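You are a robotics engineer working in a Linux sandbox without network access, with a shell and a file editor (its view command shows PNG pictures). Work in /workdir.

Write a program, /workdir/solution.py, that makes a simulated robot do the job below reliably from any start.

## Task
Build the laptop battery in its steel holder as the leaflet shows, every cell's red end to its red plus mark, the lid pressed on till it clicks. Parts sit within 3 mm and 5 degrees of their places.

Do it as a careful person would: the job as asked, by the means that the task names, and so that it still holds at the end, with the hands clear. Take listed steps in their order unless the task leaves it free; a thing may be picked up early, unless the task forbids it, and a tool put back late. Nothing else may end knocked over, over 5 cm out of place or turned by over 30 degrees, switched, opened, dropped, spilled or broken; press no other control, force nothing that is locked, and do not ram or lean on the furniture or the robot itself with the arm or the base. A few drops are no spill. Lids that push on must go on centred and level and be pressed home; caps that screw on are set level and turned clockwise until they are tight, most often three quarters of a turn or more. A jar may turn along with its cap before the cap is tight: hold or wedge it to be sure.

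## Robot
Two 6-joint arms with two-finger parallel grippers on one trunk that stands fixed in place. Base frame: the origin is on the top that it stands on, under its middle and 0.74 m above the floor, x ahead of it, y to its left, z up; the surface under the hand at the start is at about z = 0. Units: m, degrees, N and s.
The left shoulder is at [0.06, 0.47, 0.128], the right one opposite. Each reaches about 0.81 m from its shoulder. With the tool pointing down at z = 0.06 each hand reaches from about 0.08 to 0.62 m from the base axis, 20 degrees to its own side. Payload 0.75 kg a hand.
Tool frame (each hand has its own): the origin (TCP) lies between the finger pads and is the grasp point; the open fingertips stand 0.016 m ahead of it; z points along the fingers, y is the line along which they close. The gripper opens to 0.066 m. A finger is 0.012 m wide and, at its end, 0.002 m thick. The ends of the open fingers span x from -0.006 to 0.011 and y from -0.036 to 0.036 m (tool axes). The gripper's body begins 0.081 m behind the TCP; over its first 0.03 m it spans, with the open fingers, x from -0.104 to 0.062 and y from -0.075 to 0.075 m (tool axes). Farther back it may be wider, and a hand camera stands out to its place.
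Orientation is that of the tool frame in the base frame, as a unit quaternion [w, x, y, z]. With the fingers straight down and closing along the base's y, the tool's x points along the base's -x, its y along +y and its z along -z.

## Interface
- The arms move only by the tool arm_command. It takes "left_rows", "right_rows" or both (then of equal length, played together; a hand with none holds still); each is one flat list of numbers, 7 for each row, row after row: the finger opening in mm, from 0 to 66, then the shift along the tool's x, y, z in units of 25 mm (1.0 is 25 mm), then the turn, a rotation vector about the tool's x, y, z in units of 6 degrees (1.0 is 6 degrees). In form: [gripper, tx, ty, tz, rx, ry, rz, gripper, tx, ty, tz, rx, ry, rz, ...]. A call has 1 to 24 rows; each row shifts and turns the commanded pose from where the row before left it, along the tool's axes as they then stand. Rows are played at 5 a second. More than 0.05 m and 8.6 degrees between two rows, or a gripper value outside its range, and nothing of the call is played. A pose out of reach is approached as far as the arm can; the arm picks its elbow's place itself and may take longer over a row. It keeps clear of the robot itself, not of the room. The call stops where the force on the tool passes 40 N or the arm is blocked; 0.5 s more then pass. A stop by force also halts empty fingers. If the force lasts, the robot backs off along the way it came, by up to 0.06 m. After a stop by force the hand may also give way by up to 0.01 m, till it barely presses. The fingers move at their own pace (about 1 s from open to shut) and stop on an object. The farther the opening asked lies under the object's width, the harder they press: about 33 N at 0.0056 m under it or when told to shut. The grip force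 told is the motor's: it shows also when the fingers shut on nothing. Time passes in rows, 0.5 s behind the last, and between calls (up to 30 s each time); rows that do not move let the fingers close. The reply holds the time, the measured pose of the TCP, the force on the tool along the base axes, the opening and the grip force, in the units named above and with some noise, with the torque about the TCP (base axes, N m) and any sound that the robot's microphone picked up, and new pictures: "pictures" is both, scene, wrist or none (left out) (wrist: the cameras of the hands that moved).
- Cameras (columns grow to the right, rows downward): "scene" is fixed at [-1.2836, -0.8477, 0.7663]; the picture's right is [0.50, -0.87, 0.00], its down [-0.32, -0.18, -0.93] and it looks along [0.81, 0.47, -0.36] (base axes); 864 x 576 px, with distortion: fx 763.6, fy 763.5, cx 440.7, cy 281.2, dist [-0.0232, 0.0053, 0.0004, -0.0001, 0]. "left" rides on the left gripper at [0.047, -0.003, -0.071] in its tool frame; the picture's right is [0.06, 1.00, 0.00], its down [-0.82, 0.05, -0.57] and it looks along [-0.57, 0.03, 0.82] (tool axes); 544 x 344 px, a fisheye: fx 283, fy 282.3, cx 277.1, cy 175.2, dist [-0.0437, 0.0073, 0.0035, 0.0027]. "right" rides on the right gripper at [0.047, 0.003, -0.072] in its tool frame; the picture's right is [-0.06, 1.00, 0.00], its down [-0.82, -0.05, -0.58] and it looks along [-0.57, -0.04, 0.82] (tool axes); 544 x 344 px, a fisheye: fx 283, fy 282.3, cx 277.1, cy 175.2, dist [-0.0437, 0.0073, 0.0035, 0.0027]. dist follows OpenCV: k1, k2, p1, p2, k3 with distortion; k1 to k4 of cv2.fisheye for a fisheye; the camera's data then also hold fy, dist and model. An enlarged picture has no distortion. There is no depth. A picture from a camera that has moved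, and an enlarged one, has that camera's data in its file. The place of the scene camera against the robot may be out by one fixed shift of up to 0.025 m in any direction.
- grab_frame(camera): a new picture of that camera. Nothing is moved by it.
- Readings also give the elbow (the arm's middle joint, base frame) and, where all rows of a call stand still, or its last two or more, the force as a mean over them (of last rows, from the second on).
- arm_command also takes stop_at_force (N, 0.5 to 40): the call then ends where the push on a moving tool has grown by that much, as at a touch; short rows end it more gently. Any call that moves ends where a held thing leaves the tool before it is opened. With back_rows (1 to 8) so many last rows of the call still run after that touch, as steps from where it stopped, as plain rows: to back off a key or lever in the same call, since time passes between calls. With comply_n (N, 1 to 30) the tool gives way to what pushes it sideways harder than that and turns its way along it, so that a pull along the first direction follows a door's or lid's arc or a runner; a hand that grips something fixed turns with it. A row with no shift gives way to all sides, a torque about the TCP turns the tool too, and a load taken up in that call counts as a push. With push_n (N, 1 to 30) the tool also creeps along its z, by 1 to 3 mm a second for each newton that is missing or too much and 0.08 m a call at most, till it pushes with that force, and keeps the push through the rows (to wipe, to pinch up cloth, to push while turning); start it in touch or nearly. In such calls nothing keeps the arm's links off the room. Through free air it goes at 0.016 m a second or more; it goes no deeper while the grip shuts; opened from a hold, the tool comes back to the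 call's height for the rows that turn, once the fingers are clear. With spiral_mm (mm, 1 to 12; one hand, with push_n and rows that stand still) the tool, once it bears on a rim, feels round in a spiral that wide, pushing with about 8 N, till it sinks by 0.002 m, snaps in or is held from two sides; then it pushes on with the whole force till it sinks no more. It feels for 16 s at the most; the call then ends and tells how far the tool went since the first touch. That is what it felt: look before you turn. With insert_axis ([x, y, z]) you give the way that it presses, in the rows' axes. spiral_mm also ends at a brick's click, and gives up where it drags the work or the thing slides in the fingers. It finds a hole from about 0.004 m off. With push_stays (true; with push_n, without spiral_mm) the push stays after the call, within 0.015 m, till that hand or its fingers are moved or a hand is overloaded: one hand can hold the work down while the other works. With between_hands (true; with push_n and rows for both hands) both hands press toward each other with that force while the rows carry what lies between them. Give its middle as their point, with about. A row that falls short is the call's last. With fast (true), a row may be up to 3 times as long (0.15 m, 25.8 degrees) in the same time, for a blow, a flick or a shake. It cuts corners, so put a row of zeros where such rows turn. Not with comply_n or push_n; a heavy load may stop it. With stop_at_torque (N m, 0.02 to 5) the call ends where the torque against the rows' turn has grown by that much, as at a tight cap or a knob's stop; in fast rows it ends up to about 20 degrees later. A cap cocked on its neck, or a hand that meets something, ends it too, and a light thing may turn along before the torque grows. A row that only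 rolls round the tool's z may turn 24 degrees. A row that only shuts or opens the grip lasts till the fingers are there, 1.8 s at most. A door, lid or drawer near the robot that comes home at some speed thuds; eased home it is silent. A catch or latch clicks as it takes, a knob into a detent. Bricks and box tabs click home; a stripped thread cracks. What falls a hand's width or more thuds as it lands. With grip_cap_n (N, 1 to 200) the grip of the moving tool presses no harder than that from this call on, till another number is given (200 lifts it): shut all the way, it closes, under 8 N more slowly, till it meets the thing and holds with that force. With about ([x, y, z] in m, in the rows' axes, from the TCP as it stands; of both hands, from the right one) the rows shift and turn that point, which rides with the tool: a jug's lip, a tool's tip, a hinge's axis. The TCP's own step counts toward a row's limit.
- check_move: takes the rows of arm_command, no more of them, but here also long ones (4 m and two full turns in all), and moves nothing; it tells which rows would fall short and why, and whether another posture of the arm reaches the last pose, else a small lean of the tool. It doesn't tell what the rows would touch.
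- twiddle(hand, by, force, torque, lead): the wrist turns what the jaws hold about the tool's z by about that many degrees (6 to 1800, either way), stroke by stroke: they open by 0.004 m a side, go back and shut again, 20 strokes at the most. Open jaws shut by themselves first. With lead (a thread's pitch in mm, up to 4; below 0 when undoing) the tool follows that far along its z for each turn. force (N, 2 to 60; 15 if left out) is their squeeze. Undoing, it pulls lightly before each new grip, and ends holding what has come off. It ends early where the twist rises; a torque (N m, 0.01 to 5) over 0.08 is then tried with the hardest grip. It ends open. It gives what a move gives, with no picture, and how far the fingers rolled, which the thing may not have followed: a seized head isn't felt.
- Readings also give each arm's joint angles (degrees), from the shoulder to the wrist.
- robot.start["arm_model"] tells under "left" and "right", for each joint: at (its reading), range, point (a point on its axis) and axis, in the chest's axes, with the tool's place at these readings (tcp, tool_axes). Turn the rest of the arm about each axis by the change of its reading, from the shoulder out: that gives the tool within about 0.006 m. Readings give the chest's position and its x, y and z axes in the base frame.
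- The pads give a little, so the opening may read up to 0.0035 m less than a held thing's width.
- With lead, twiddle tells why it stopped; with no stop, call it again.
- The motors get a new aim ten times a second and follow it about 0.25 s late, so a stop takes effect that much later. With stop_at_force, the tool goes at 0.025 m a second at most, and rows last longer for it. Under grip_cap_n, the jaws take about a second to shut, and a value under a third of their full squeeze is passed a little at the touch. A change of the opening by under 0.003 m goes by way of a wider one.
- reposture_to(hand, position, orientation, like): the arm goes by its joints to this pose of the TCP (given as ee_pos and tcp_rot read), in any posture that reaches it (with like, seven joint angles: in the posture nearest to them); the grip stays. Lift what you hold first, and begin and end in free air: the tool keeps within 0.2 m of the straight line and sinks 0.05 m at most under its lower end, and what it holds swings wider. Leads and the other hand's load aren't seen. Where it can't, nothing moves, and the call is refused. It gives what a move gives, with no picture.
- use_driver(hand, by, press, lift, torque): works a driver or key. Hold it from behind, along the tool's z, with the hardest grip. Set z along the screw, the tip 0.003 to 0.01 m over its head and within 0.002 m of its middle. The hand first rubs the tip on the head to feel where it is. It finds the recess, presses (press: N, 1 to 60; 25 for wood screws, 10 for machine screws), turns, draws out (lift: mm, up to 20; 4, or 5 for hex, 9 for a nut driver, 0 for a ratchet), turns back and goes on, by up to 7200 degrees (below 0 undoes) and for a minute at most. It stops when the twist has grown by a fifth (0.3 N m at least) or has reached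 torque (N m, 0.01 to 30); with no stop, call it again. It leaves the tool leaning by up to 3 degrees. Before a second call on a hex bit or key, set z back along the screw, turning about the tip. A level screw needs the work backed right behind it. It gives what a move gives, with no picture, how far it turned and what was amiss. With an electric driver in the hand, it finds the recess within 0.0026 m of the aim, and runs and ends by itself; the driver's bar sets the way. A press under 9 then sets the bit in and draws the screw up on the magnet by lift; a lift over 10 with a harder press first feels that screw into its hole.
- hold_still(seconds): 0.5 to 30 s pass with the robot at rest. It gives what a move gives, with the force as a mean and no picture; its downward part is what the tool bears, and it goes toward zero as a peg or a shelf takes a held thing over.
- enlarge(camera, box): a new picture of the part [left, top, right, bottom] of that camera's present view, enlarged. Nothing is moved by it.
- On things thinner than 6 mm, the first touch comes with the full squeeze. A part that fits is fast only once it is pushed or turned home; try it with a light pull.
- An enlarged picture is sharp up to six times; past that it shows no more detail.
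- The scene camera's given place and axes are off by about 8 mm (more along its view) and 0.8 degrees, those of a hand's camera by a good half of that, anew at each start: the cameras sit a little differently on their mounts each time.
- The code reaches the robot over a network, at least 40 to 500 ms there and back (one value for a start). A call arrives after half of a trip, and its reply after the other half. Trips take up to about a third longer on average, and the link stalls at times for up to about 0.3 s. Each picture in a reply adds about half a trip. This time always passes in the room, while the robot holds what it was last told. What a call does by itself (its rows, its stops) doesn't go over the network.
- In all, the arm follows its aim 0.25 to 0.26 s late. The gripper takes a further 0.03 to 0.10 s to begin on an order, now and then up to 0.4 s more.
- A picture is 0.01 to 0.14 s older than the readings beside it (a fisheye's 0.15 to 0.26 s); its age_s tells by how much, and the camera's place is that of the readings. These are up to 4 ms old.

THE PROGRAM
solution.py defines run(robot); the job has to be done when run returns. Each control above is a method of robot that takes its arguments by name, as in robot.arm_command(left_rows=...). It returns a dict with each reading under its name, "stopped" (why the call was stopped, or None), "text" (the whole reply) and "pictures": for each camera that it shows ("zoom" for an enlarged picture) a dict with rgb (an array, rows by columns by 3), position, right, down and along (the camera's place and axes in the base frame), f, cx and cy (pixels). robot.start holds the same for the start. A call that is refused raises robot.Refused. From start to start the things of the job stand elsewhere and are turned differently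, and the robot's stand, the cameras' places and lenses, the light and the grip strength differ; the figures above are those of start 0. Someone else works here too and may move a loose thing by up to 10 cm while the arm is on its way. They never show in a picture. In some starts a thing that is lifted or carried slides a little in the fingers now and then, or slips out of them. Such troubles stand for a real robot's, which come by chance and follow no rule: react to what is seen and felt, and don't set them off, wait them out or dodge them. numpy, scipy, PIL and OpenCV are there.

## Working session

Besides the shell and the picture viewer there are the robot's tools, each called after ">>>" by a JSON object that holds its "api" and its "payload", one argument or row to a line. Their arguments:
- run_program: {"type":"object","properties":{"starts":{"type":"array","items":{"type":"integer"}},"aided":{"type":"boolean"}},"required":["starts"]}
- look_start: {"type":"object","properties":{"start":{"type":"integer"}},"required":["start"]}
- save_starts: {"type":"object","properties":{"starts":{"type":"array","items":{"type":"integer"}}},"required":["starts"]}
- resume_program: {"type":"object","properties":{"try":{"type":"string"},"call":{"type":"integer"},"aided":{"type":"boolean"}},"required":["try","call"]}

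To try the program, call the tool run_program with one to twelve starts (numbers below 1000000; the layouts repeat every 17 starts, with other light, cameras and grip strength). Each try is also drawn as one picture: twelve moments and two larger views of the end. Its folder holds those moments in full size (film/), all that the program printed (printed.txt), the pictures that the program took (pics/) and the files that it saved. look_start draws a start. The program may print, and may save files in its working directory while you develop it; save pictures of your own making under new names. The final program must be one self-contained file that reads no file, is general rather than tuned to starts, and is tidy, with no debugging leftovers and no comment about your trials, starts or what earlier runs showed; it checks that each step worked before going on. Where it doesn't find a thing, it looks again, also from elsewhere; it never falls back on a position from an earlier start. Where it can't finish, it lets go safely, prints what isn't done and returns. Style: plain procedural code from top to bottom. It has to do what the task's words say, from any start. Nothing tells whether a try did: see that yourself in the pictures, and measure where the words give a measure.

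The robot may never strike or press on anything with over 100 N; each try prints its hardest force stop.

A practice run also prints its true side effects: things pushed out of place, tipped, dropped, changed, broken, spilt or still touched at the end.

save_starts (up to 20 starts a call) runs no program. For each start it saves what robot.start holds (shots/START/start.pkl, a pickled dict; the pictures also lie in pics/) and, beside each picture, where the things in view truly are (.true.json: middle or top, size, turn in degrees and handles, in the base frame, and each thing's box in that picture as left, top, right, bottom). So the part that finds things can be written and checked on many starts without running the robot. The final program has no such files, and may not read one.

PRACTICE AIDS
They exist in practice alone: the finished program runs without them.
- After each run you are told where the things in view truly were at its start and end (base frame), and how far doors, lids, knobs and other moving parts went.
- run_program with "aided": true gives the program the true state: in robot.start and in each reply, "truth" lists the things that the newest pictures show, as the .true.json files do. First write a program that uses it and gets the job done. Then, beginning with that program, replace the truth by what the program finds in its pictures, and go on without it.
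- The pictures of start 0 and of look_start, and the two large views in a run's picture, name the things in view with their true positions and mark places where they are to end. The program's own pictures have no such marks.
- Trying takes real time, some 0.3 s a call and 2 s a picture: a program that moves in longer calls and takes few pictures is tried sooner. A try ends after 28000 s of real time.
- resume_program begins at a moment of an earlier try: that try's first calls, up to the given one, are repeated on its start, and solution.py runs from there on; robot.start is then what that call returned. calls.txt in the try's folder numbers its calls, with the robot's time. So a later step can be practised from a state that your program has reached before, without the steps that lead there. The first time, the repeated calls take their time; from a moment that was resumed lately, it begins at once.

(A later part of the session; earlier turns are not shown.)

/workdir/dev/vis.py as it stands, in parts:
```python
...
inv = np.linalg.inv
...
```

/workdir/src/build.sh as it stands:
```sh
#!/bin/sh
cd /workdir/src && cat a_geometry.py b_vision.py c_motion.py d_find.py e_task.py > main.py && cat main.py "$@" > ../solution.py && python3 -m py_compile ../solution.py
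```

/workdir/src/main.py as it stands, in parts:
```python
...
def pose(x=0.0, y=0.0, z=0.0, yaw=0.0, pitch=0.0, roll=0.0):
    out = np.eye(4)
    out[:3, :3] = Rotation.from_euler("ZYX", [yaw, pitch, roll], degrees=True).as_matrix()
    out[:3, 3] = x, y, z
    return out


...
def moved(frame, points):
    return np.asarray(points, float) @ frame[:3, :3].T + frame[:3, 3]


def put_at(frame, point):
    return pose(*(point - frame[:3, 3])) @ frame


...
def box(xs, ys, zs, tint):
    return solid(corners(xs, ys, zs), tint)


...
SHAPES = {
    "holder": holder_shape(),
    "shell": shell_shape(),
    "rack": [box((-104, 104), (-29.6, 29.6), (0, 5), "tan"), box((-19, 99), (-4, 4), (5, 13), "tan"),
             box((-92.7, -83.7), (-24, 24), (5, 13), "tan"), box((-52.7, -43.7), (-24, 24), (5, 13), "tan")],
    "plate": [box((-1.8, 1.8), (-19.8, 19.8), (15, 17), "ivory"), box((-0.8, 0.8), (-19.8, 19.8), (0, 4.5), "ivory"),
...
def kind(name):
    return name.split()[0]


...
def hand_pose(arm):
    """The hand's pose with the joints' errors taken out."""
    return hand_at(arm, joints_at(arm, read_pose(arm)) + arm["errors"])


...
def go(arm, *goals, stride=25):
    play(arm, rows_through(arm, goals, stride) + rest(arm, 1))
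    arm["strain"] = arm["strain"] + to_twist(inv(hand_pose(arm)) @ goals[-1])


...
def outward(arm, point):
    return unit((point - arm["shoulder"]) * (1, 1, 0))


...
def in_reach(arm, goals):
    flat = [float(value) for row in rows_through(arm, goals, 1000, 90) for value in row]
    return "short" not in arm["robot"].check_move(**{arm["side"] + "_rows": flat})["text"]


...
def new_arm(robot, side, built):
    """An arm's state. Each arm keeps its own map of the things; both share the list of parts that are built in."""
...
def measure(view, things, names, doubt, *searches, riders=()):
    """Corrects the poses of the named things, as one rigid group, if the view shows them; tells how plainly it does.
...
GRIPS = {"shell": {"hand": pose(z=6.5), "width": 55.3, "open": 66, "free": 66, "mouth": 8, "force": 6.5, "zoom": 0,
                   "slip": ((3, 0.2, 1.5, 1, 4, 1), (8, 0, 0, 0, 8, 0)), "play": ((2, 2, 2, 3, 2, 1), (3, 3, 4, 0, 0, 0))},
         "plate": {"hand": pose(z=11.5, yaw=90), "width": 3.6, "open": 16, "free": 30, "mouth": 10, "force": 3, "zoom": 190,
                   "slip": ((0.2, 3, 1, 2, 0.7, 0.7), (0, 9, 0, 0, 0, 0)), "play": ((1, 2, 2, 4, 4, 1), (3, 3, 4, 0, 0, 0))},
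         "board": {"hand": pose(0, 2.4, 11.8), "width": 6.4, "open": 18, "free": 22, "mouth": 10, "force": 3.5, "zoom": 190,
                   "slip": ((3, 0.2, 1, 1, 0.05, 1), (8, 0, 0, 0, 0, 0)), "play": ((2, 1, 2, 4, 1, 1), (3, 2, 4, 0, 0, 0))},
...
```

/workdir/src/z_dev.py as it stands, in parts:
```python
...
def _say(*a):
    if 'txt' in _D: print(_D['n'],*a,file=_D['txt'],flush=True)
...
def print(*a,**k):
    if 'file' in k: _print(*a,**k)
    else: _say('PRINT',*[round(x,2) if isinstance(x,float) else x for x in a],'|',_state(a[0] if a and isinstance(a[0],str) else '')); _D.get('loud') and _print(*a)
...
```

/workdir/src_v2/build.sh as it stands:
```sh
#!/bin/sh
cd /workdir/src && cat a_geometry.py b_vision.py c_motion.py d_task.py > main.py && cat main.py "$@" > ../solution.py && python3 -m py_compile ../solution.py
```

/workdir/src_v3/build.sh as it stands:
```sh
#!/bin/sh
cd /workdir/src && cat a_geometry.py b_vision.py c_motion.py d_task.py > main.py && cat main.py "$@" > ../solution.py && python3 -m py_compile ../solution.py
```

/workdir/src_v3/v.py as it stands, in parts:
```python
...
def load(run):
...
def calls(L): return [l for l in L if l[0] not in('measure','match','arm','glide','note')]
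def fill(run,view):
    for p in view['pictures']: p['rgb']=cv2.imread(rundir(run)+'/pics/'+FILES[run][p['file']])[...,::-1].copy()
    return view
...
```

```bash
cd /workdir/src && cat > t8.py <<'E'
# rack height by model, against the height at which the part bottomed in its seat
from v import *
import re
old=SHAPES['rack']; new=[box((-105,105),(-30,30),(0,5),'tan')]+old[1:]
for s in range(17,29):
    run='26:%d'%s; L=load(run); last=None; out=[]
    for t,k,r in L:
        if t=='measure' and k['names'][0]=='rack' and len(k['view']['pictures'])>1: last=k; stage=0
        elif t=='measure' and last and stage==1 and k['names'][0][:5] in('plate','board') and len(k['names'])==1: sc=r
        elif t=='glide' and last:
            if stage==0: hp=r; stage=1; sc=0
            elif k['arm']['held']:
                fill(run,last['view']); z=[]
                for m in (old,new):
                    SHAPES['rack']=m; th=dict(last['things']); measure(last['view'],th,last['names'],(2,2,6,.4,.4,1),*last['spans']); z.append(th[k['arm']['held']][2,3]-5)
                g=inv(k['arm']['grasp'])[2,3]
                out.append('%s z%.1f/%.1f/%.1f pick%.1f grasp%.1f(%.2f) real%.1f'%(k['arm']['held'][::6],last['after'][k['arm']['held']][2,3]-5,*z,GRIPS[kind(k['arm']['held'])]['hand'][2,3]+hp,g,sc,g+r)); last=None
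    print(s,' | '.join(out))
E
python3 -W ignore t8.py
```

```text
17 p1 z-0.2/-0.2/-2.1 pick10.2 grasp10.1(0.51) real12.7 | p2 z-1.5/-1.5/-2.9 pick10.5 grasp10.2(0.51) real10.8 | b z-1.7/-1.7/-3.4 pick11.8 grasp12.4(0.84) real11.3
18 p1 z2.8/2.8/0.9 pick11.5 grasp11.4(0.74) real19.7 | p2 z1.8/1.8/-0.1 pick11.6 grasp11.3(0.71) real12.5 | b z1.4/1.4/-0.3 pick11.0 grasp11.0(0.81) real17.7
19 p1 z1.8/1.8/-0.3 pick11.5 grasp11.4(0.42) real13.0 | p2 z1.8/1.8/-0.0 pick11.6 grasp11.6(0.47) real13.2 | b z2.0/2.0/0.2 pick10.9 grasp10.7(0.69) real11.9
20 p1 z1.1/1.1/-0.9 pick10.1 grasp10.0(0.44) real12.2 | p2 z0.8/0.8/-0.9 pick11.9 grasp11.7(0.60) real15.4
21 p1 z0.7/0.7/-1.6 pick10.5 grasp10.2(0.44) real12.4 | p2 z0.4/0.4/-1.4 pick11.4 grasp11.0(0.40) real16.7 | b z-0.1/-0.1/-1.8 pick11.8 grasp11.5(0.79) real12.7
22 p1 z0.8/0.8/-1.1 pick11.9 grasp11.5(0.53) real13.9 | p2 z0.2/0.2/-1.6 pick11.2 grasp11.1(0.58) real14.8
23 p1 z0.6/0.6/-1.5 pick11.1 grasp10.9(0.44) real12.8 | p2 z-0.3/-0.3/-2.1 pick11.2 grasp11.0(0.39) real12.2 | b z-0.3/-0.3/-1.9 pick12.2 grasp12.4(0.83) real14.5
24 p1 z1.4/1.4/-0.5 pick11.6 grasp11.7(0.44) real15.3
25 
26 p1 z1.4/1.4/-0.8 pick9.6 grasp9.4(0.75) real15.4 | p2 z0.7/0.6/-1.3 pick10.8 grasp10.6(0.70) real12.0 | b z0.4/0.3/-1.4 pick11.6 grasp10.7(0.63) real19.8
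27 p1 z0.8/0.8/0.5 pick11.9 grasp11.5(0.57) real12.3 | p2 z1.9/1.9/0.2 pick11.1 grasp10.8(0.51) real12.0 | b z1.5/1.5/0.0 pick11.2 grasp11.1(0.82) real13.6
28 p1 z0.8/0.8/-1.2 pick10.7 grasp10.5(0.57) real12.6 | p2 z0.3/0.3/-1.5 pick11.7 grasp11.5(0.60) real17.7 | b z-0.2/-0.2/-1.9 pick10.0 grasp10.1(0.73) real12.3
```

```bash
cd /workdir/src && cat sl.py; python3 -W ignore sl.py 26 | cut -c1-420
```

```text
# in-hand corrections larger than usual, and drops
import sys,re,glob
for d in sorted(glob.glob('/workdir/runs/%03d_*'%int(sys.argv[1])),key=lambda d:int(d.split('start')[1])):
    out=[]; held=False
    for l in open(d+'/dev.txt'):
        m=re.match(r'(\d+) == pick (.*) (left|right)',l)
        if m: part=m[2]; held=False; first=True
        m=re.match(r'(\d+) glide \d+ steps h=(\S+)',l)
        if m: h=m[2]
        m=re.match(r'(\d+) opening \((\S+),\) (\S+)',l)
        if m: held=m[2]=='0'; w=float(m[3]); hh=h
        m=re.match(r'(\d+) measure (.*) 1 (\S+) \[(.*)\]',l)
        if m and held and m[2]==part:
            x=[float(v) for v in m[4].split()]
            if max(map(abs,x[:3]))>2 or max(map(abs,x[3:]))>4 or float(m[3])<.36: out.append('%s %s s%s %s'%(m[1],part[0]+part[-1],m[3][1:],','.join('%.0f'%v for v in x)))
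        if 'TEXT stopped' in l: out.append('%s DROP %s (h%s w%.1f)'%(l.split()[0],part,hh,w)); held=False
    print(d.split('start')[1],'; '.join(out))
17 660 DROP cell 6 (h-0.8 w17.1); 732 c6 s.83 0,0,1,-0,8,0
18 
19 567 DROP cell 4 (h0.2 w17.1); 674 DROP cell 5 (h-0.5 w17.1); 976 ld s.98 0,-0,-4,-0,0,-0
20 79 sl s.98 -0,0,-4,-1,-1,0; 80 DROP shell (h-1.6 w53.9); 206 p1 s.29 0,-0,0,-0,-0,-0
21 140 p1 s.26 0,0,0,-0,0,0; 193 p2 s.29 0,0,-0,0,-0,-0
22 80 DROP shell (h-0.4 w53.9); 120 sl s.99 -1,0,-5,0,0,-0; 141 DROP shell (h-0.4 w53.9); 183 sl s.99 0,0,-4,0,-0,-0; 435 DROP plate 2 (h-0.3 w2.6)
23 188 p2 s.34 0,0,0,0,-0,-0
24 
25 
26 
27 189 p2 s.33 0,0,0,-0,0,-0; 304 DROP cell 1 (h0.2 w17.1)
28 84 sl s.99 -0,0,-2,0,0,-0; 420 DROP cell 2 (h-1.7 w16.9); 455 DROP cell 2 (h5.5 w15.9); 492 DROP cell 2 (h5.6 w16.1)
```

```bash
cd /workdir/src && grep "measure plate 2\|glide" ../runs/026_start22/dev.txt | awk '$1>250 && $1<440' | cut -c1-90 | head -30
```

```text
263 glide 20 steps h=2.4 [-0.4  0.2  2.4  0.3 -1.  -0.1] [ 0.6 -0.4  6.7]
286 glide 12 steps h=0.3 [-0.1 -0.5  0.3 -1.5  0.5  0. ] [ 1.   2.2 -0.1]
315 glide 14 steps h=0.4 [ 0.3 -0.1  0.4 -1.1  0.2 -0.1] [0.7 2.5 0.1]
353 glide 17 steps h=-0.3 [ 0.3 -0.1 -0.3  1.1 -0.5  0. ] [ 0.4 -0.9  1.3]
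358 measure plate 2 1 0.39 [-0.  -1.8 -0.   0.1 -0.1 -0.1] 0.0s
361 measure plate 2 1 0.58 [-0.   1.   0.1 -0.  -0.   0.1] 0.1s
378 glide 17 steps h=3.7 [-0.2  0.4  3.7  0.8 -0.6 -0. ] [-0.2 -0.4  6. ]
383 measure plate 2 1 0.54 [-0.  -0.   0.1 -0.  -0.  -0. ] 0.1s
405 glide 22 steps h=4.1 [-0.2  0.3  4.1  1.8 -0.5  0.1] [ 0.1 -0.3  6.4]
410 measure plate 2 1 0.57 [-0.  -0.   0.1 -0.  -0.   0. ] 0.1s
432 glide 22 steps h=4.1 [ 0.  -0.6  4.1  1.7 -0.4  0.1] [ 1.  -0.1  4.5]
```

```bash
cd /workdir/src && for s in 20 21 24 26 28; do echo -n "$s: "; awk '/== pick plate/{p=1; printf " |%s%s", $4,$5} /== pick board/{p=1; printf " |board"} /== pick cell/{p=0} p&&/ glide /{printf " %s", substr($5,3)}' ../runs/026_start$s/dev.txt | cut -c1-200; echo; done; python3 -W ignore v.py 26:22 361 26:21 196 26:18 141 2>&1 | tail -1; grep "measure plate" ../runs/026_start21/dev.txt | head -8 | cut -c1-60;  grep "measure plate" ../runs/026_start18/dev.txt | head -3 | cut -c1-60
```

```text
20:  |plate1 -1.4 2.2 |plate2 0.4 3.6 4.5 4.5 4.6 4.6 4.4 4.2 10.7 10.3 12.3 5.9 6.2 12.5 12.8 12.4 12.0 11.9 12.7 8.5

21:  |plate1 -1.0 2.2 |plate2 -0.1 5.7 6.8 10.8 2.9 3.0 3.1 3.4 3.2 2.7 0.4 -0.7 0.5 -0.8 |board -0.0 1.3

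24:  |plate1 0.1 3.5 10.9 8.1 3.4 7.7 3.3 3.6 12.0 3.2 9.4 3.8 10.5 12.2 4.2 4.3 4.4 4.7 6.9 11.0

26:  |plate1 -1.9 5.9 2.4 |plate2 -0.7 1.3 |board -0.2 9.1 7.9 2.3

28:  |plate1 -0.8 2.1 |plate2 0.2 6.2 7.2 1.8 |board -1.8 2.2

140 measure plate 1 1 0.26 [ 0.  0.  0. -0.  0.  0.] 0.0s
143 measure plate 1 1 0.44 [ 0.1 -0.3  0.3 -0.7  0.5  0.2] 0
166 measure plate 1 1 0.76 [ 0.2  0.2 -0.2 -1.6  2.3  0.1] 0
166 measure plate 1 1 0.71 [ 0.1  0.2  0.  -0.   2.3  0.1] 0
193 measure plate 2 1 0.29 [ 0.  0. -0.  0. -0. -0.] 0.0s
196 measure plate 2 1 0.40 [ 0.1  1.5  0.4 -0.8  0.5  0.2] 0
217 measure plate 2 1 0.45 [ 0.  -0.1  0.1 -0.4  0.2 -0. ] 0
243 measure plate 2 1 0.44 [ 0.  -0.   0.1 -0.3  0.1 -0.2] 0
138 measure plate 1 1 0.64 [-0.  -0.7  0.   0.2  0.   0. ] 0
141 measure plate 1 1 0.74 [-0.   0.1  0.   0.7  0.1  0.1] 0
160 measure plate 1 1 0.80 [-0.   0.1  0.   0.8  0.1 -0. ] 0
```

View /workdir/pics/m1.png

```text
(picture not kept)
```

```bash
cd /workdir/src && cat > cm.py <<'E'
from v import *
import re
for a in sys.argv[1:]:
    run,n=a.rsplit(':',1); n=int(n); C=calls(load(run)); print(a)
    idx=[i for i in range(n-15,n+1) if C[i][0]=='check_move']
    for i in idx[::3]+idx[-2:]:
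        t=C[i][2]['text']; k=C[i][1]
        print('  ',i,len(list(k.values())[0])//7,'rows:',re.sub(r'the arm would|short by|degrees|hand','',t)[:230].replace('\n',' / '))
E
python3 -W ignore cm.py 26:17:296 26:18:604 26:23:618 26:26:627 26:28:749
```

```text
26:17:296
   281 8 rows: right  would fall short: row 5, 6, 7, 8 (row 5: joint 6 at its end (1 is at the shoulder);  0.001 m and 3.0 ; another posture of the arm reaches the last pose)
   284 8 rows: right  would fall short: row 5, 6, 7, 8 (row 5: joint 6 at its end (1 is at the shoulder);  0.002 m and 28.0 ; another posture of the arm reaches the last pose)
   287 8 rows: right  would fall short: row 5, 6, 7, 8 (row 5: joint 6 at its end (1 is at the shoulder);  0.004 m and 32.0 ; another posture of the arm reaches the last pose)
   290 8 rows: right  would fall short: row 5, 6, 7, 8 (row 5: joint 6 at its end (1 is at the shoulder);  0.003 m and 31.0 ; another posture of the arm reaches the last pose)
   293 8 rows: right  would fall short: row 5, 6, 7, 8 (row 5: joint 6 at its end (1 is at the shoulder);  0.004 m and 35.0 ; another posture of the arm reaches the last pose)
   296 8 rows: right  would fall short: row 5, 6, 7, 8 (row 5: joint 6 at its end (1 is at the shoulder);  0.005 m and 50.0 ; another posture of the arm reaches the last pose)
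   295 8 rows: right  would fall short: row 5, 6, 7, 8 (row 5: joint 6 at its end (1 is at the shoulder);  0.004 m and 44.0 ; another posture of the arm reaches the last pose)
   296 8 rows: right  would fall short: row 5, 6, 7, 8 (row 5: joint 6 at its end (1 is at the shoulder);  0.005 m and 50.0 ; another posture of the arm reaches the last pose)
26:18:604
   589 6 rows: right  would fall short: row 4, 5, 6 (row 4:  meet the robot's body;  0.015 m and 0.0 ; no clear posture reaches the last pose from here)
   592 6 rows: right  would fall short: row 6 (row 6:  meet the robot's body;  0.035 m and 0.0 ; no clear posture reaches the last pose from here)
   595 6 rows: right  would fall short: row 6 (row 6:  meet the robot's body;  0.024 m and 0.0 ; no clear posture reaches the last pose from here)
   598 6 rows: right  would fall short: row 6 (row 6:  meet the robot's body;  0.025 m and 0.0 ; no clear posture reaches the last pose from here)
   601 6 rows: right  would fall short: row 6 (row 6:  meet the robot's body;  0.015 m and 0.0 ; no clear posture reaches the last pose from here)
   604 7 rows: right  would fall short: row 7 (row 7:  meet the robot's body;  0.004 m and 0.0 ; no clear posture reaches the last pose from here; it does with the tool turned by [-12.0, -5.0, 7.0]  about the base axes)
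   603 7 rows: right  would fall short: row 7 (row 7:  meet the robot's body;  0.009 m and 0.0 ; no clear posture reaches the last pose from here; it does with the tool turned by [-25.0, -11.0, 12.0]  about the base axes)
   604 7 rows: right  would fall short: row 7 (row 7:  meet the robot's body;  0.004 m and 0.0 ; no clear posture reaches the last pose from here; it does with the tool turned by [-12.0, -5.0, 7.0]  about the base axes)
26:23:618
   603 6 rows: left  would fall short: row 4, 5, 6 (row 4:  meet the robot's body;  0.037 m and 0.0 ; no clear posture reaches the last pose from here)
   606 6 rows: left  would fall short: row 4, 5, 6 (row 4:  meet the robot's body;  0.015 m and 0.0 ; no clear posture reaches the last pose from here)
   609 6 rows: left  would fall short: row 4, 5, 6 (row 4:  meet the robot's body;  0.005 m and 0.0 ; no clear posture reaches the last pose from here)
   612 6 rows: left  would fall short: row 4, 5, 6 (row 4:  meet the robot's body;  0.004 m and 0.0 ; no clear posture reaches the last pose from here)
   615 6 rows: left  would fall short: row 6 (row 6:  meet the robot's body;  0.033 m and 0.0 ; no clear posture reaches the last pose from here)
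   618 7 rows: left  would fall short: row 7 (row 7:  meet the robot's body;  0.019 m and 0.0 ; no clear posture reaches the last pose from here)
   617 6 rows: left  would fall short: row 6 (row 6:  meet the robot's body;  0.025 m and 0.0 ; no clear posture reaches the last pose from here)
   618 7 rows: left  would fall short: row 7 (row 7:  meet the robot's body;  0.019 m and 0.0 ; no clear posture reaches the last pose from here)
26:26:627
   612 6 rows: right  would fall short: row 4, 5, 6 (row 4:  meet the robot's body;  0.027 m and 0.0 ; no clear posture reaches the last pose from here)
   615 6 rows: right  would fall short: row 4, 5, 6 (row 4:  meet the robot's body;  0.008 m and 0.0 ; no clear posture reaches the last pose from here)
   618 6 rows: right  would fall short: row 4, 5, 6 (row 4:  meet the robot's body;  0.004 m and 0.0 ; no clear posture reaches the last pose from here)
   621 6 rows: right  would fall short: row 4, 5, 6 (row 4:  meet the robot's body;  0.009 m and 0.0 ; no clear posture reaches the last pose from here)
   624 6 rows: right  would fall short: row 4, 5, 6 (row 4:  meet the robot's body;  0.006 m and 0.0 ; no clear posture reaches the last pose from here)
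   627 6 rows: right  would fall short: row 6 (row 6:  meet the robot's body;  0.015 m and 0.0 ; no clear posture reaches the last pose from here; it does with the tool turned by [-29.0, 9.0, 1.0]  about the base axes)
   626 6 rows: right  would fall short: row 6 (row 6:  meet the robot's body;  0.02 m and 0.0 ; no clear posture reaches the last pose from here)
   627 6 rows: right  would fall short: row 6 (row 6:  meet the robot's body;  0.015 m and 0.0 ; no clear posture reaches the last pose from here; it does with the tool turned by [-29.0, 9.0, 1.0]  about the base axes)
26:28:749
   734 7 rows: left  would fall short: row 5, 6, 7 (row 5:  meet the robot's body;  0.029 m and 0.0 ; no clear posture reaches the last pose from here)
   737 7 rows: left  would fall short: row 6, 7 (row 6:  meet the robot's body;  0.023 m and 0.0 ; no clear posture reaches the last pose from here)
   740 7 rows: left  would fall short: row 7 (row 7:  meet the robot's body;  0.025 m and 0.0 ; no clear posture reaches the last pose from here)
   743 7 rows: left  would fall short: row 7 (row 7:  meet the robot's body;  0.027 m and 0.0 ; no clear posture reaches the last pose from here)
   746 7 rows: left  would fall short: row 7 (row 7:  meet the robot's body;  0.02 m and 0.0 ; no clear posture reaches the last pose from here)
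   749 7 rows: left  would fall short: row 7 (row 7:  meet the robot's body;  0.003 m and 0.0 ; no clear posture reaches the last pose from here; it does with the tool turned by [15.0, 1.0, -1.0]  about the base axes)
   748 7 rows: left  would fall short: row 7 (row 7:  meet the robot's body;  0.007 m and 0.0 ; no clear posture reaches the last pose from here; it does with the tool turned by [21.0, 18.0, 11.0]  about the base axes)
   749 7 rows: left  would fall short: row 7 (row 7:  meet the robot's body;  0.003 m and 0.0 ; no clear posture reaches the last pose from here; it does with the tool turned by [15.0, 1.0, -1.0]  about the base axes)
```

```bash
cd /workdir/src && cat > e8.py <<'E'
def _run(robot):
    arm=new_arm(robot,'left',[])
    go(arm, pose(220, 330, 210), pose(220, 330, 200, -90)); go(arm,pose(120,230,90,0))
    def ok(d,az,yaw,roll,pitch,op,z=11):
        arm['opening']=op
        c=pose(60+d*np.cos(np.radians(az)),470+d*np.sin(np.radians(az)),z,yaw)
        away=outward(arm,c[:3,3]); g=c@pose(roll=-roll*np.sign(away@c[:3,1]))@pose(pitch=pitch)
        return in_reach(arm,[put_at(g,np.array([120,230,90.])),g])
    def limit(*a,**k):
        lo,hi=80,208
        for _ in range(6):
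            m=(lo+hi)/2
            if ok(m,*a,**k): hi=m
            else: lo=m
        return int(hi)
    for op in (22,45,66):
        _say('open',op,[limit(-90,0,r,0,op) for r in (0,10,20,30,40,50)])
    _say('back',[limit(-90,-179,r,0,25) for r in (0,20,30,40)])
    for p in (-30,30): _say('pitch',p,[limit(-90,0,r,p,25) for r in (0,20,30,40)])
    _say('radial',[limit(-90,-89,0,p,25) for p in (-10,0,10,20,30,45)])
    _say('radial66',[limit(-90,-89,0,p,66) for p in (0,20,45)])
    _say('z',[limit(-90,0,30,0,25,z=z) for z in (0,20,40,80,120)])
    _say(hand_pose(arm)[:3,3])
E
./build.sh z_dev.py e8.py; grep -n "match ('green\|== pick cell 1\|measure cell" ../runs/026_start17/dev.txt | head -24 | cut -c1-200
```

```text
41:28 match ('green', 'red') [(1.01, 40, 225, -5), (0.99, 52, 325, -9), (0.99, 137, 212, 174), (0.98, 152, 310, -5), (0.98, 145, 260, -5), (0.98, 45, 275, 174), (0.45, 72, 292, 72), (0.44, 165, 230, 7
42:28 measure cell 1 1.00 [-1.1  0.1 -0.3 -0.  -0.  -0.8] 0.0s
43:28 measure cell 1 1.00 [ 0.6 -1.1 -0.3  0.  -0.   0.6] 0.0s
44:28 measure cell 1 0.99 [ 0.5  1.1 -0.3 -0.   0.  -1.1] 0.0s
45:28 measure cell 1 1.00 [ 1.   0.4 -0.2 -0.  -0.  -1.2] 0.0s
46:28 measure cell 1 1.00 [ 1.6  1.  -0.4  0.  -0.  -0.8] 0.0s
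47:28 measure cell 1 1.00 [-0.3  0.3 -0.5 -0.   0.  -1.3] 0.0s
48:28 measure cell 1 0.48 [ 2.8 -1.7  0.1 -0.   0.   1. ] 0.0s
49:28 measure cell 1 0.33 [-0.  0.  0.  0.  0. -0.] 0.0s
50:28 measure cell 1 0.33 [-0.  0.  0.  0.  0. -0.] 0.0s
51:28 measure cell 1 0.43 [ 3.7 -1.9 -0.   0.  -0.  -0.2] 0.0s
52:28 measure cell 1 0.36 [ 4.4 -1.8 -0.2 -0.   0.2 -0.6] 0.0s
53:28 measure cell 1 0.47 [ 1.  -1.   0.1  0.  -9.7 -0.4] 0.0s
54:28 measure cell 1 0.46 [ 4.4  1.9  0.2 -0.   0.   0.3] 0.0s
55:28 measure cell 1 0.45 [ 4.5  1.8 -0.4 -0.  -0.4 -0.3] 0.0s
56:28 measure cell 1 0.41 [ 6.   1.6 -0.3 -0.   0.  -0.2] 0.0s
94:53 match ('green', 'red') [(0.41, 437, -232, 66), (0.15, 425, -227, -81), (0.13, 450, -237, 111), (0.08, 457, -302, 45), (0.07, 412, -237, -39), (0.06, 447, -280, 135), (0.06, 457, -220, 18), (0.05
95:53 measure cell 1 0.64 [-0.   3.1 -0.4 -0.   0.   0.5] 0.1s
96:53 measure cell 1 0.59 [-1.4  2.4 -0.5 -0.   1.1  0.8] 0.1s
97:53 measure cell 1 0.40 [-2.3  2.1 -0.5  0.   3.   0.6] 0.1s
183:280 == pick cell 1 right t= 433.8
185:297 == pick cell 1 left t= 65.8
186:300 measure cell 1 1 1.00 [-0.1  0.1 -0.9  0.  -0.  -1. ] 0.1s
187:303 measure cell 1 1 0.96 [ 0.  -0.4  0.5 -0.   0.1  0.2] 0.2s
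```

>>> {"api": "run_program", "payload": {
  "starts": [0],
  "aided": true
}}

```text
start 0: the program ran to its end; ended at 28 s after 266 calls; force stops 0; side effects: none; picture: runs/029_start0/film.png
truly, at the start (base frame, m): steel battery holder middle [0.151, 0.02, 0.009], turned -74.0 degrees; lower battery shell middle [-0.009, -0.273, 0.006], turned -90.0 degrees; contact plate middle [0.189, -0.157, 0.014], turned -95.0 degrees; contact plate middle [0.186, -0.197, 0.014], turned -95.0 degrees; protection board middle [0.181, -0.285, 0.013], turned -95.0 degrees; lithium cell middle [0.052, 0.328, 0.014], turned -8.0 degrees; lithium cell middle [0.045, 0.279, 0.014], turned 172.0 degrees; lithium cell middle [0.039, 0.229, 0.014], turned -8.0 degrees; lithium cell middle [0.151, 0.315, 0.014], turned -8.0 degrees; lithium cell middle [0.144, 0.265, 0.014], turned -8.0 degrees; lithium cell middle [0.138, 0.216, 0.014], turned 172.0 degrees; battery lid middle [0.076, -0.241, 0.007], turned -86.0 degrees; slotted parts rack middle [0.182, -0.245, 0.007], turned -95.0 degrees; leaflet middle [0.415, -0.091, 0.133], turned -102.0 degrees; cell rack middle [0.095, 0.272, 0.004], turned -98.0 degrees
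truly, at the end (base frame, m): steel battery holder middle [0.151, 0.02, 0.009], turned -74.0 degrees; lower battery shell middle [-0.009, -0.273, 0.006], turned -90.0 degrees; contact plate middle [0.189, -0.157, 0.014], turned -95.0 degrees; contact plate middle [0.186, -0.197, 0.014], turned -95.0 degrees; protection board middle [0.181, -0.285, 0.013], turned -95.0 degrees; lithium cell middle [0.052, 0.328, 0.014], turned -8.0 degrees; lithium cell middle [0.045, 0.279, 0.014], turned 172.0 degrees; lithium cell middle [0.039, 0.229, 0.014], turned -8.0 degrees; lithium cell middle [0.151, 0.315, 0.014], turned -8.0 degrees; lithium cell middle [0.144, 0.265, 0.014], turned -8.0 degrees; lithium cell middle [0.138, 0.216, 0.014], turned 172.0 degrees; battery lid middle [0.076, -0.241, 0.007], turned -86.0 degrees; cell rack middle [0.095, 0.272, 0.004], turned -98.0 degrees; slotted parts rack middle [0.182, -0.245, 0.007], turned -95.0 degrees; leaflet middle [0.415, -0.091, 0.133], turned -102.0 degrees
```

```bash
cd /workdir/src && cat ../runs/029_start0/dev.txt | cut -c1-150 | head -20; cat > lay.py <<'E'
from v import *
import json
for s in range(17):
    T=json.load(open('/workdir/shots/%d/pics/000_scene.true.json'%s))['things']
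    for c in ('left','right'):
        for x in json.load(open('/workdir/shots/%d/pics/000_%s.true.json'%(s,c)))['things']:
            if not any(x['centre']==y['centre'] for y in T): T.append(x)
    out=[]
    for x in T:
        p=1000*np.array(x['centre']); sh=np.array([60,470*np.sign(p[1]),p[2]]); q=moved(inv(pose(*p,x['yaw'])),sh)
        if 'lithium' in x['name'] and norm(q)<175: out.append('c(%d,%d)'%(abs(q[0]),abs(q[1])))
        if ('shell' in x['name'] or 'lid' in x['name'] or 'board' in x['name']) and norm(q)<215: out.append('%s(%d,%d)'%(x['name'].split()[-1],abs(q[0]),abs(q[1])))
        if 'leaf' in x['name']: out.append('leaf(%d,%d,%d)'%(*p[:2],x['yaw']))
        if 'holder' in x['name']: out.append('hold(%d,%d,%d)'%(*p[:2],x['yaw']))
    print(s,*out)
E
python3 lay.py
```

```text
38 open 22 [170, 154, 142, 136, 136, 134]
74 open 45 [170, 154, 142, 136, 136, 134]
110 open 66 [170, 154, 142, 136, 136, 134]
134 back [168, 144, 138, 136]
158 pitch -30 [176, 148, 142, 140]
182 pitch 30 [166, 140, 138, 136]
218 radial [142, 132, 120, 110, 108, 102]
236 radial66 [132, 110, 102]
266 z [136, 138, 138, 94, 82]
266 [119.53 229.86  90.88]
266 END sh pl pl bo ce ce ce ce ce ce li
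0 hold(151,20,-74) shell(197,68) c(11,141) leaf(415,-91,-102)
1 hold(178,-45,78) c(106,134) c(6,133)
2 hold(138,7,-99) shell(186,73) board(146,138) c(44,127) lid(194,27) leaf(355,-67,-87)
3 hold(142,8,-76) c(42,141) lid(189,26) leaf(387,-50,-85)
4 hold(145,18,-74) shell(202,42) c(90,108) lid(180,39) leaf(438,-34,-99)
5 hold(129,31,-89) shell(170,55) board(169,122) c(60,125) c(39,125)
6 hold(122,22,-88) shell(192,24) board(147,117) c(22,132) c(78,132)
7 hold(147,21,-71) c(41,161) leaf(411,-115,-78)
8 hold(152,14,-96) shell(186,73) c(19,133) c(79,133) lid(186,23) leaf(407,-81,-91)
9 hold(165,-52,113) c(92,121) c(7,121) c(7,172)
10 hold(157,23,-81) c(1,157) leaf(398,121,-100)
11 hold(143,21,-101) shell(173,92) board(125,152) c(30,135) c(70,134)
12 hold(142,12,-103) shell(187,38) c(18,172) lid(182,26) leaf(411,56,-83)
13 hold(149,19,-102) board(116,152) c(17,134) lid(174,34) leaf(415,-46,-72)
14 hold(150,-2,-70) shell(195,82) board(89,182) c(34,168) lid(190,33) leaf(410,28,-91)
15 hold(157,24,-72) c(87,150) c(12,152) leaf(407,-66,-83)
16 hold(158,19,-114) board(131,145) c(49,136) lid(203,15) leaf(440,-13,-95)
```

```bash
cd /workdir/src && awk '$1>=300 && $1<=365' ../runs/026_start27/dev.txt | grep -v "measure cell 1 0\|measure cell 1 1.00\|measure lid\|match ('bl" | cut -c1-150 | head -30; python3 -W ignore - <<'E'
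from v import *
C=calls(load('26:27'))
for n in (303,304,305,312,320,328,331,332,333):
    r=C[n][2]
    if 'truth' in r: print(n,[(np.round(1000*np.array(x['centre'])).tolist(),x['yaw']) for x in r['truth'] if ('lith' in x['name'] and x['centre'][0]>.2) or 'leaf' in x['name']], r['left_ee_pos'])
E
python3 -W ignore v.py 26:27 314-320
```

```text
301 opening (0,) 17.1 25.6
304 TEXT stopped in row 1 (left hand): the held thing left the tool; the commanded pose is now the measured one stopped in row 1 (left hand): the held
304 PRINT trouble stopped in row 1 (left hand): the held thing left the tool; the commanded pose is now the measured one | 
305 opening (21.5,) 22.1 0.0
316 match ('green', 'red') [(1.02, 42, 207, 0), (1.0, 147, 252, 0), (0.99, 47, 307, 0), (0.98, 150, 302, 0), (0.97, 270, 100, -90), (0.96, 42, 257, 18
316 == pick cell 1 left t= 573.2
319 measure cell 1 1 0.94 [-1.2  2.6 -4.6  0.   0.  -0.8] 0.1s
322 measure cell 1 1 0.90 [-0.1  0.   0.6  0.   0.1  0.1] 0.2s
331 glide 9 steps h=16.2 [ 0.5  0.9 16.2  1.1 -1.1  0.1] [-2.4  0.   6. ]
333 opening (0,) 0.0 20.6
333 PRINT trouble cell 1 was not gripped | 
334 opening (21.5,) 22.1 0.1
346 match ('green', 'red') [(1.01, 42, 207, 0), (1.01, 147, 252, 0), (1.0, 47, 307, 0), (0.99, 150, 302, 0), (0.96, 42, 257, 180), (0.96, 270, 100, -9
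346 == pick cell 1 left t= 629.5
349 measure cell 1 1 0.94 [-1.5  3.  -4.6  0.   0.  -0.7] 0.1s
352 measure cell 1 1 0.90 [-0.   0.  -0.   0.   0.2 -0. ] 0.2s
359 glide 7 steps h=17.0 [ 1.3  0.2 17.   0.9 -0.8  0.1] [-3.8  0.9  8.5]
361 opening (0,) 0.0 20.2
361 PRINT trouble cell 1 was not gripped | 
362 opening (21.5,) 22.1 0.0
303 [([284.0, 108.0, 9.0], -90.0), ([398.0, 121.0, 133.0], -100.0)] [0.1724, 0.0305, 0.0945]
304 [([284.0, 108.0, 9.0], -90.0), ([398.0, 121.0, 133.0], -100.0)] [0.1723, 0.0285, 0.09]
305 [([284.0, 108.0, 9.0], -90.0), ([398.0, 121.0, 133.0], -100.0)] [0.1725, 0.0297, 0.09]
312 [([284.0, 108.0, 9.0], -90.0), ([398.0, 121.0, 133.0], -100.0)] [0.0703, 0.2635, 0.2113]
320 [([284.0, 108.0, 9.0], -90.0), ([398.0, 121.0, 133.0], -100.0)] [0.2813, 0.0934, 0.0576]
328 [([284.0, 108.0, 9.0], -90.0), ([398.0, 121.0, 133.0], -100.0)] [0.2827, 0.096, 0.0431]
331 [([284.0, 108.0, 9.0], -90.0), ([398.0, 121.0, 133.0], -100.0)] [0.2833, 0.0959, 0.0403]
332 [([284.0, 108.0, 9.0], -90.0), ([398.0, 121.0, 133.0], -100.0)] [0.2832, 0.096, 0.0401]
333 [([284.0, 108.0, 9.0], -90.0), ([398.0, 121.0, 133.0], -100.0)] [0.2832, 0.0955, 0.0399]
```

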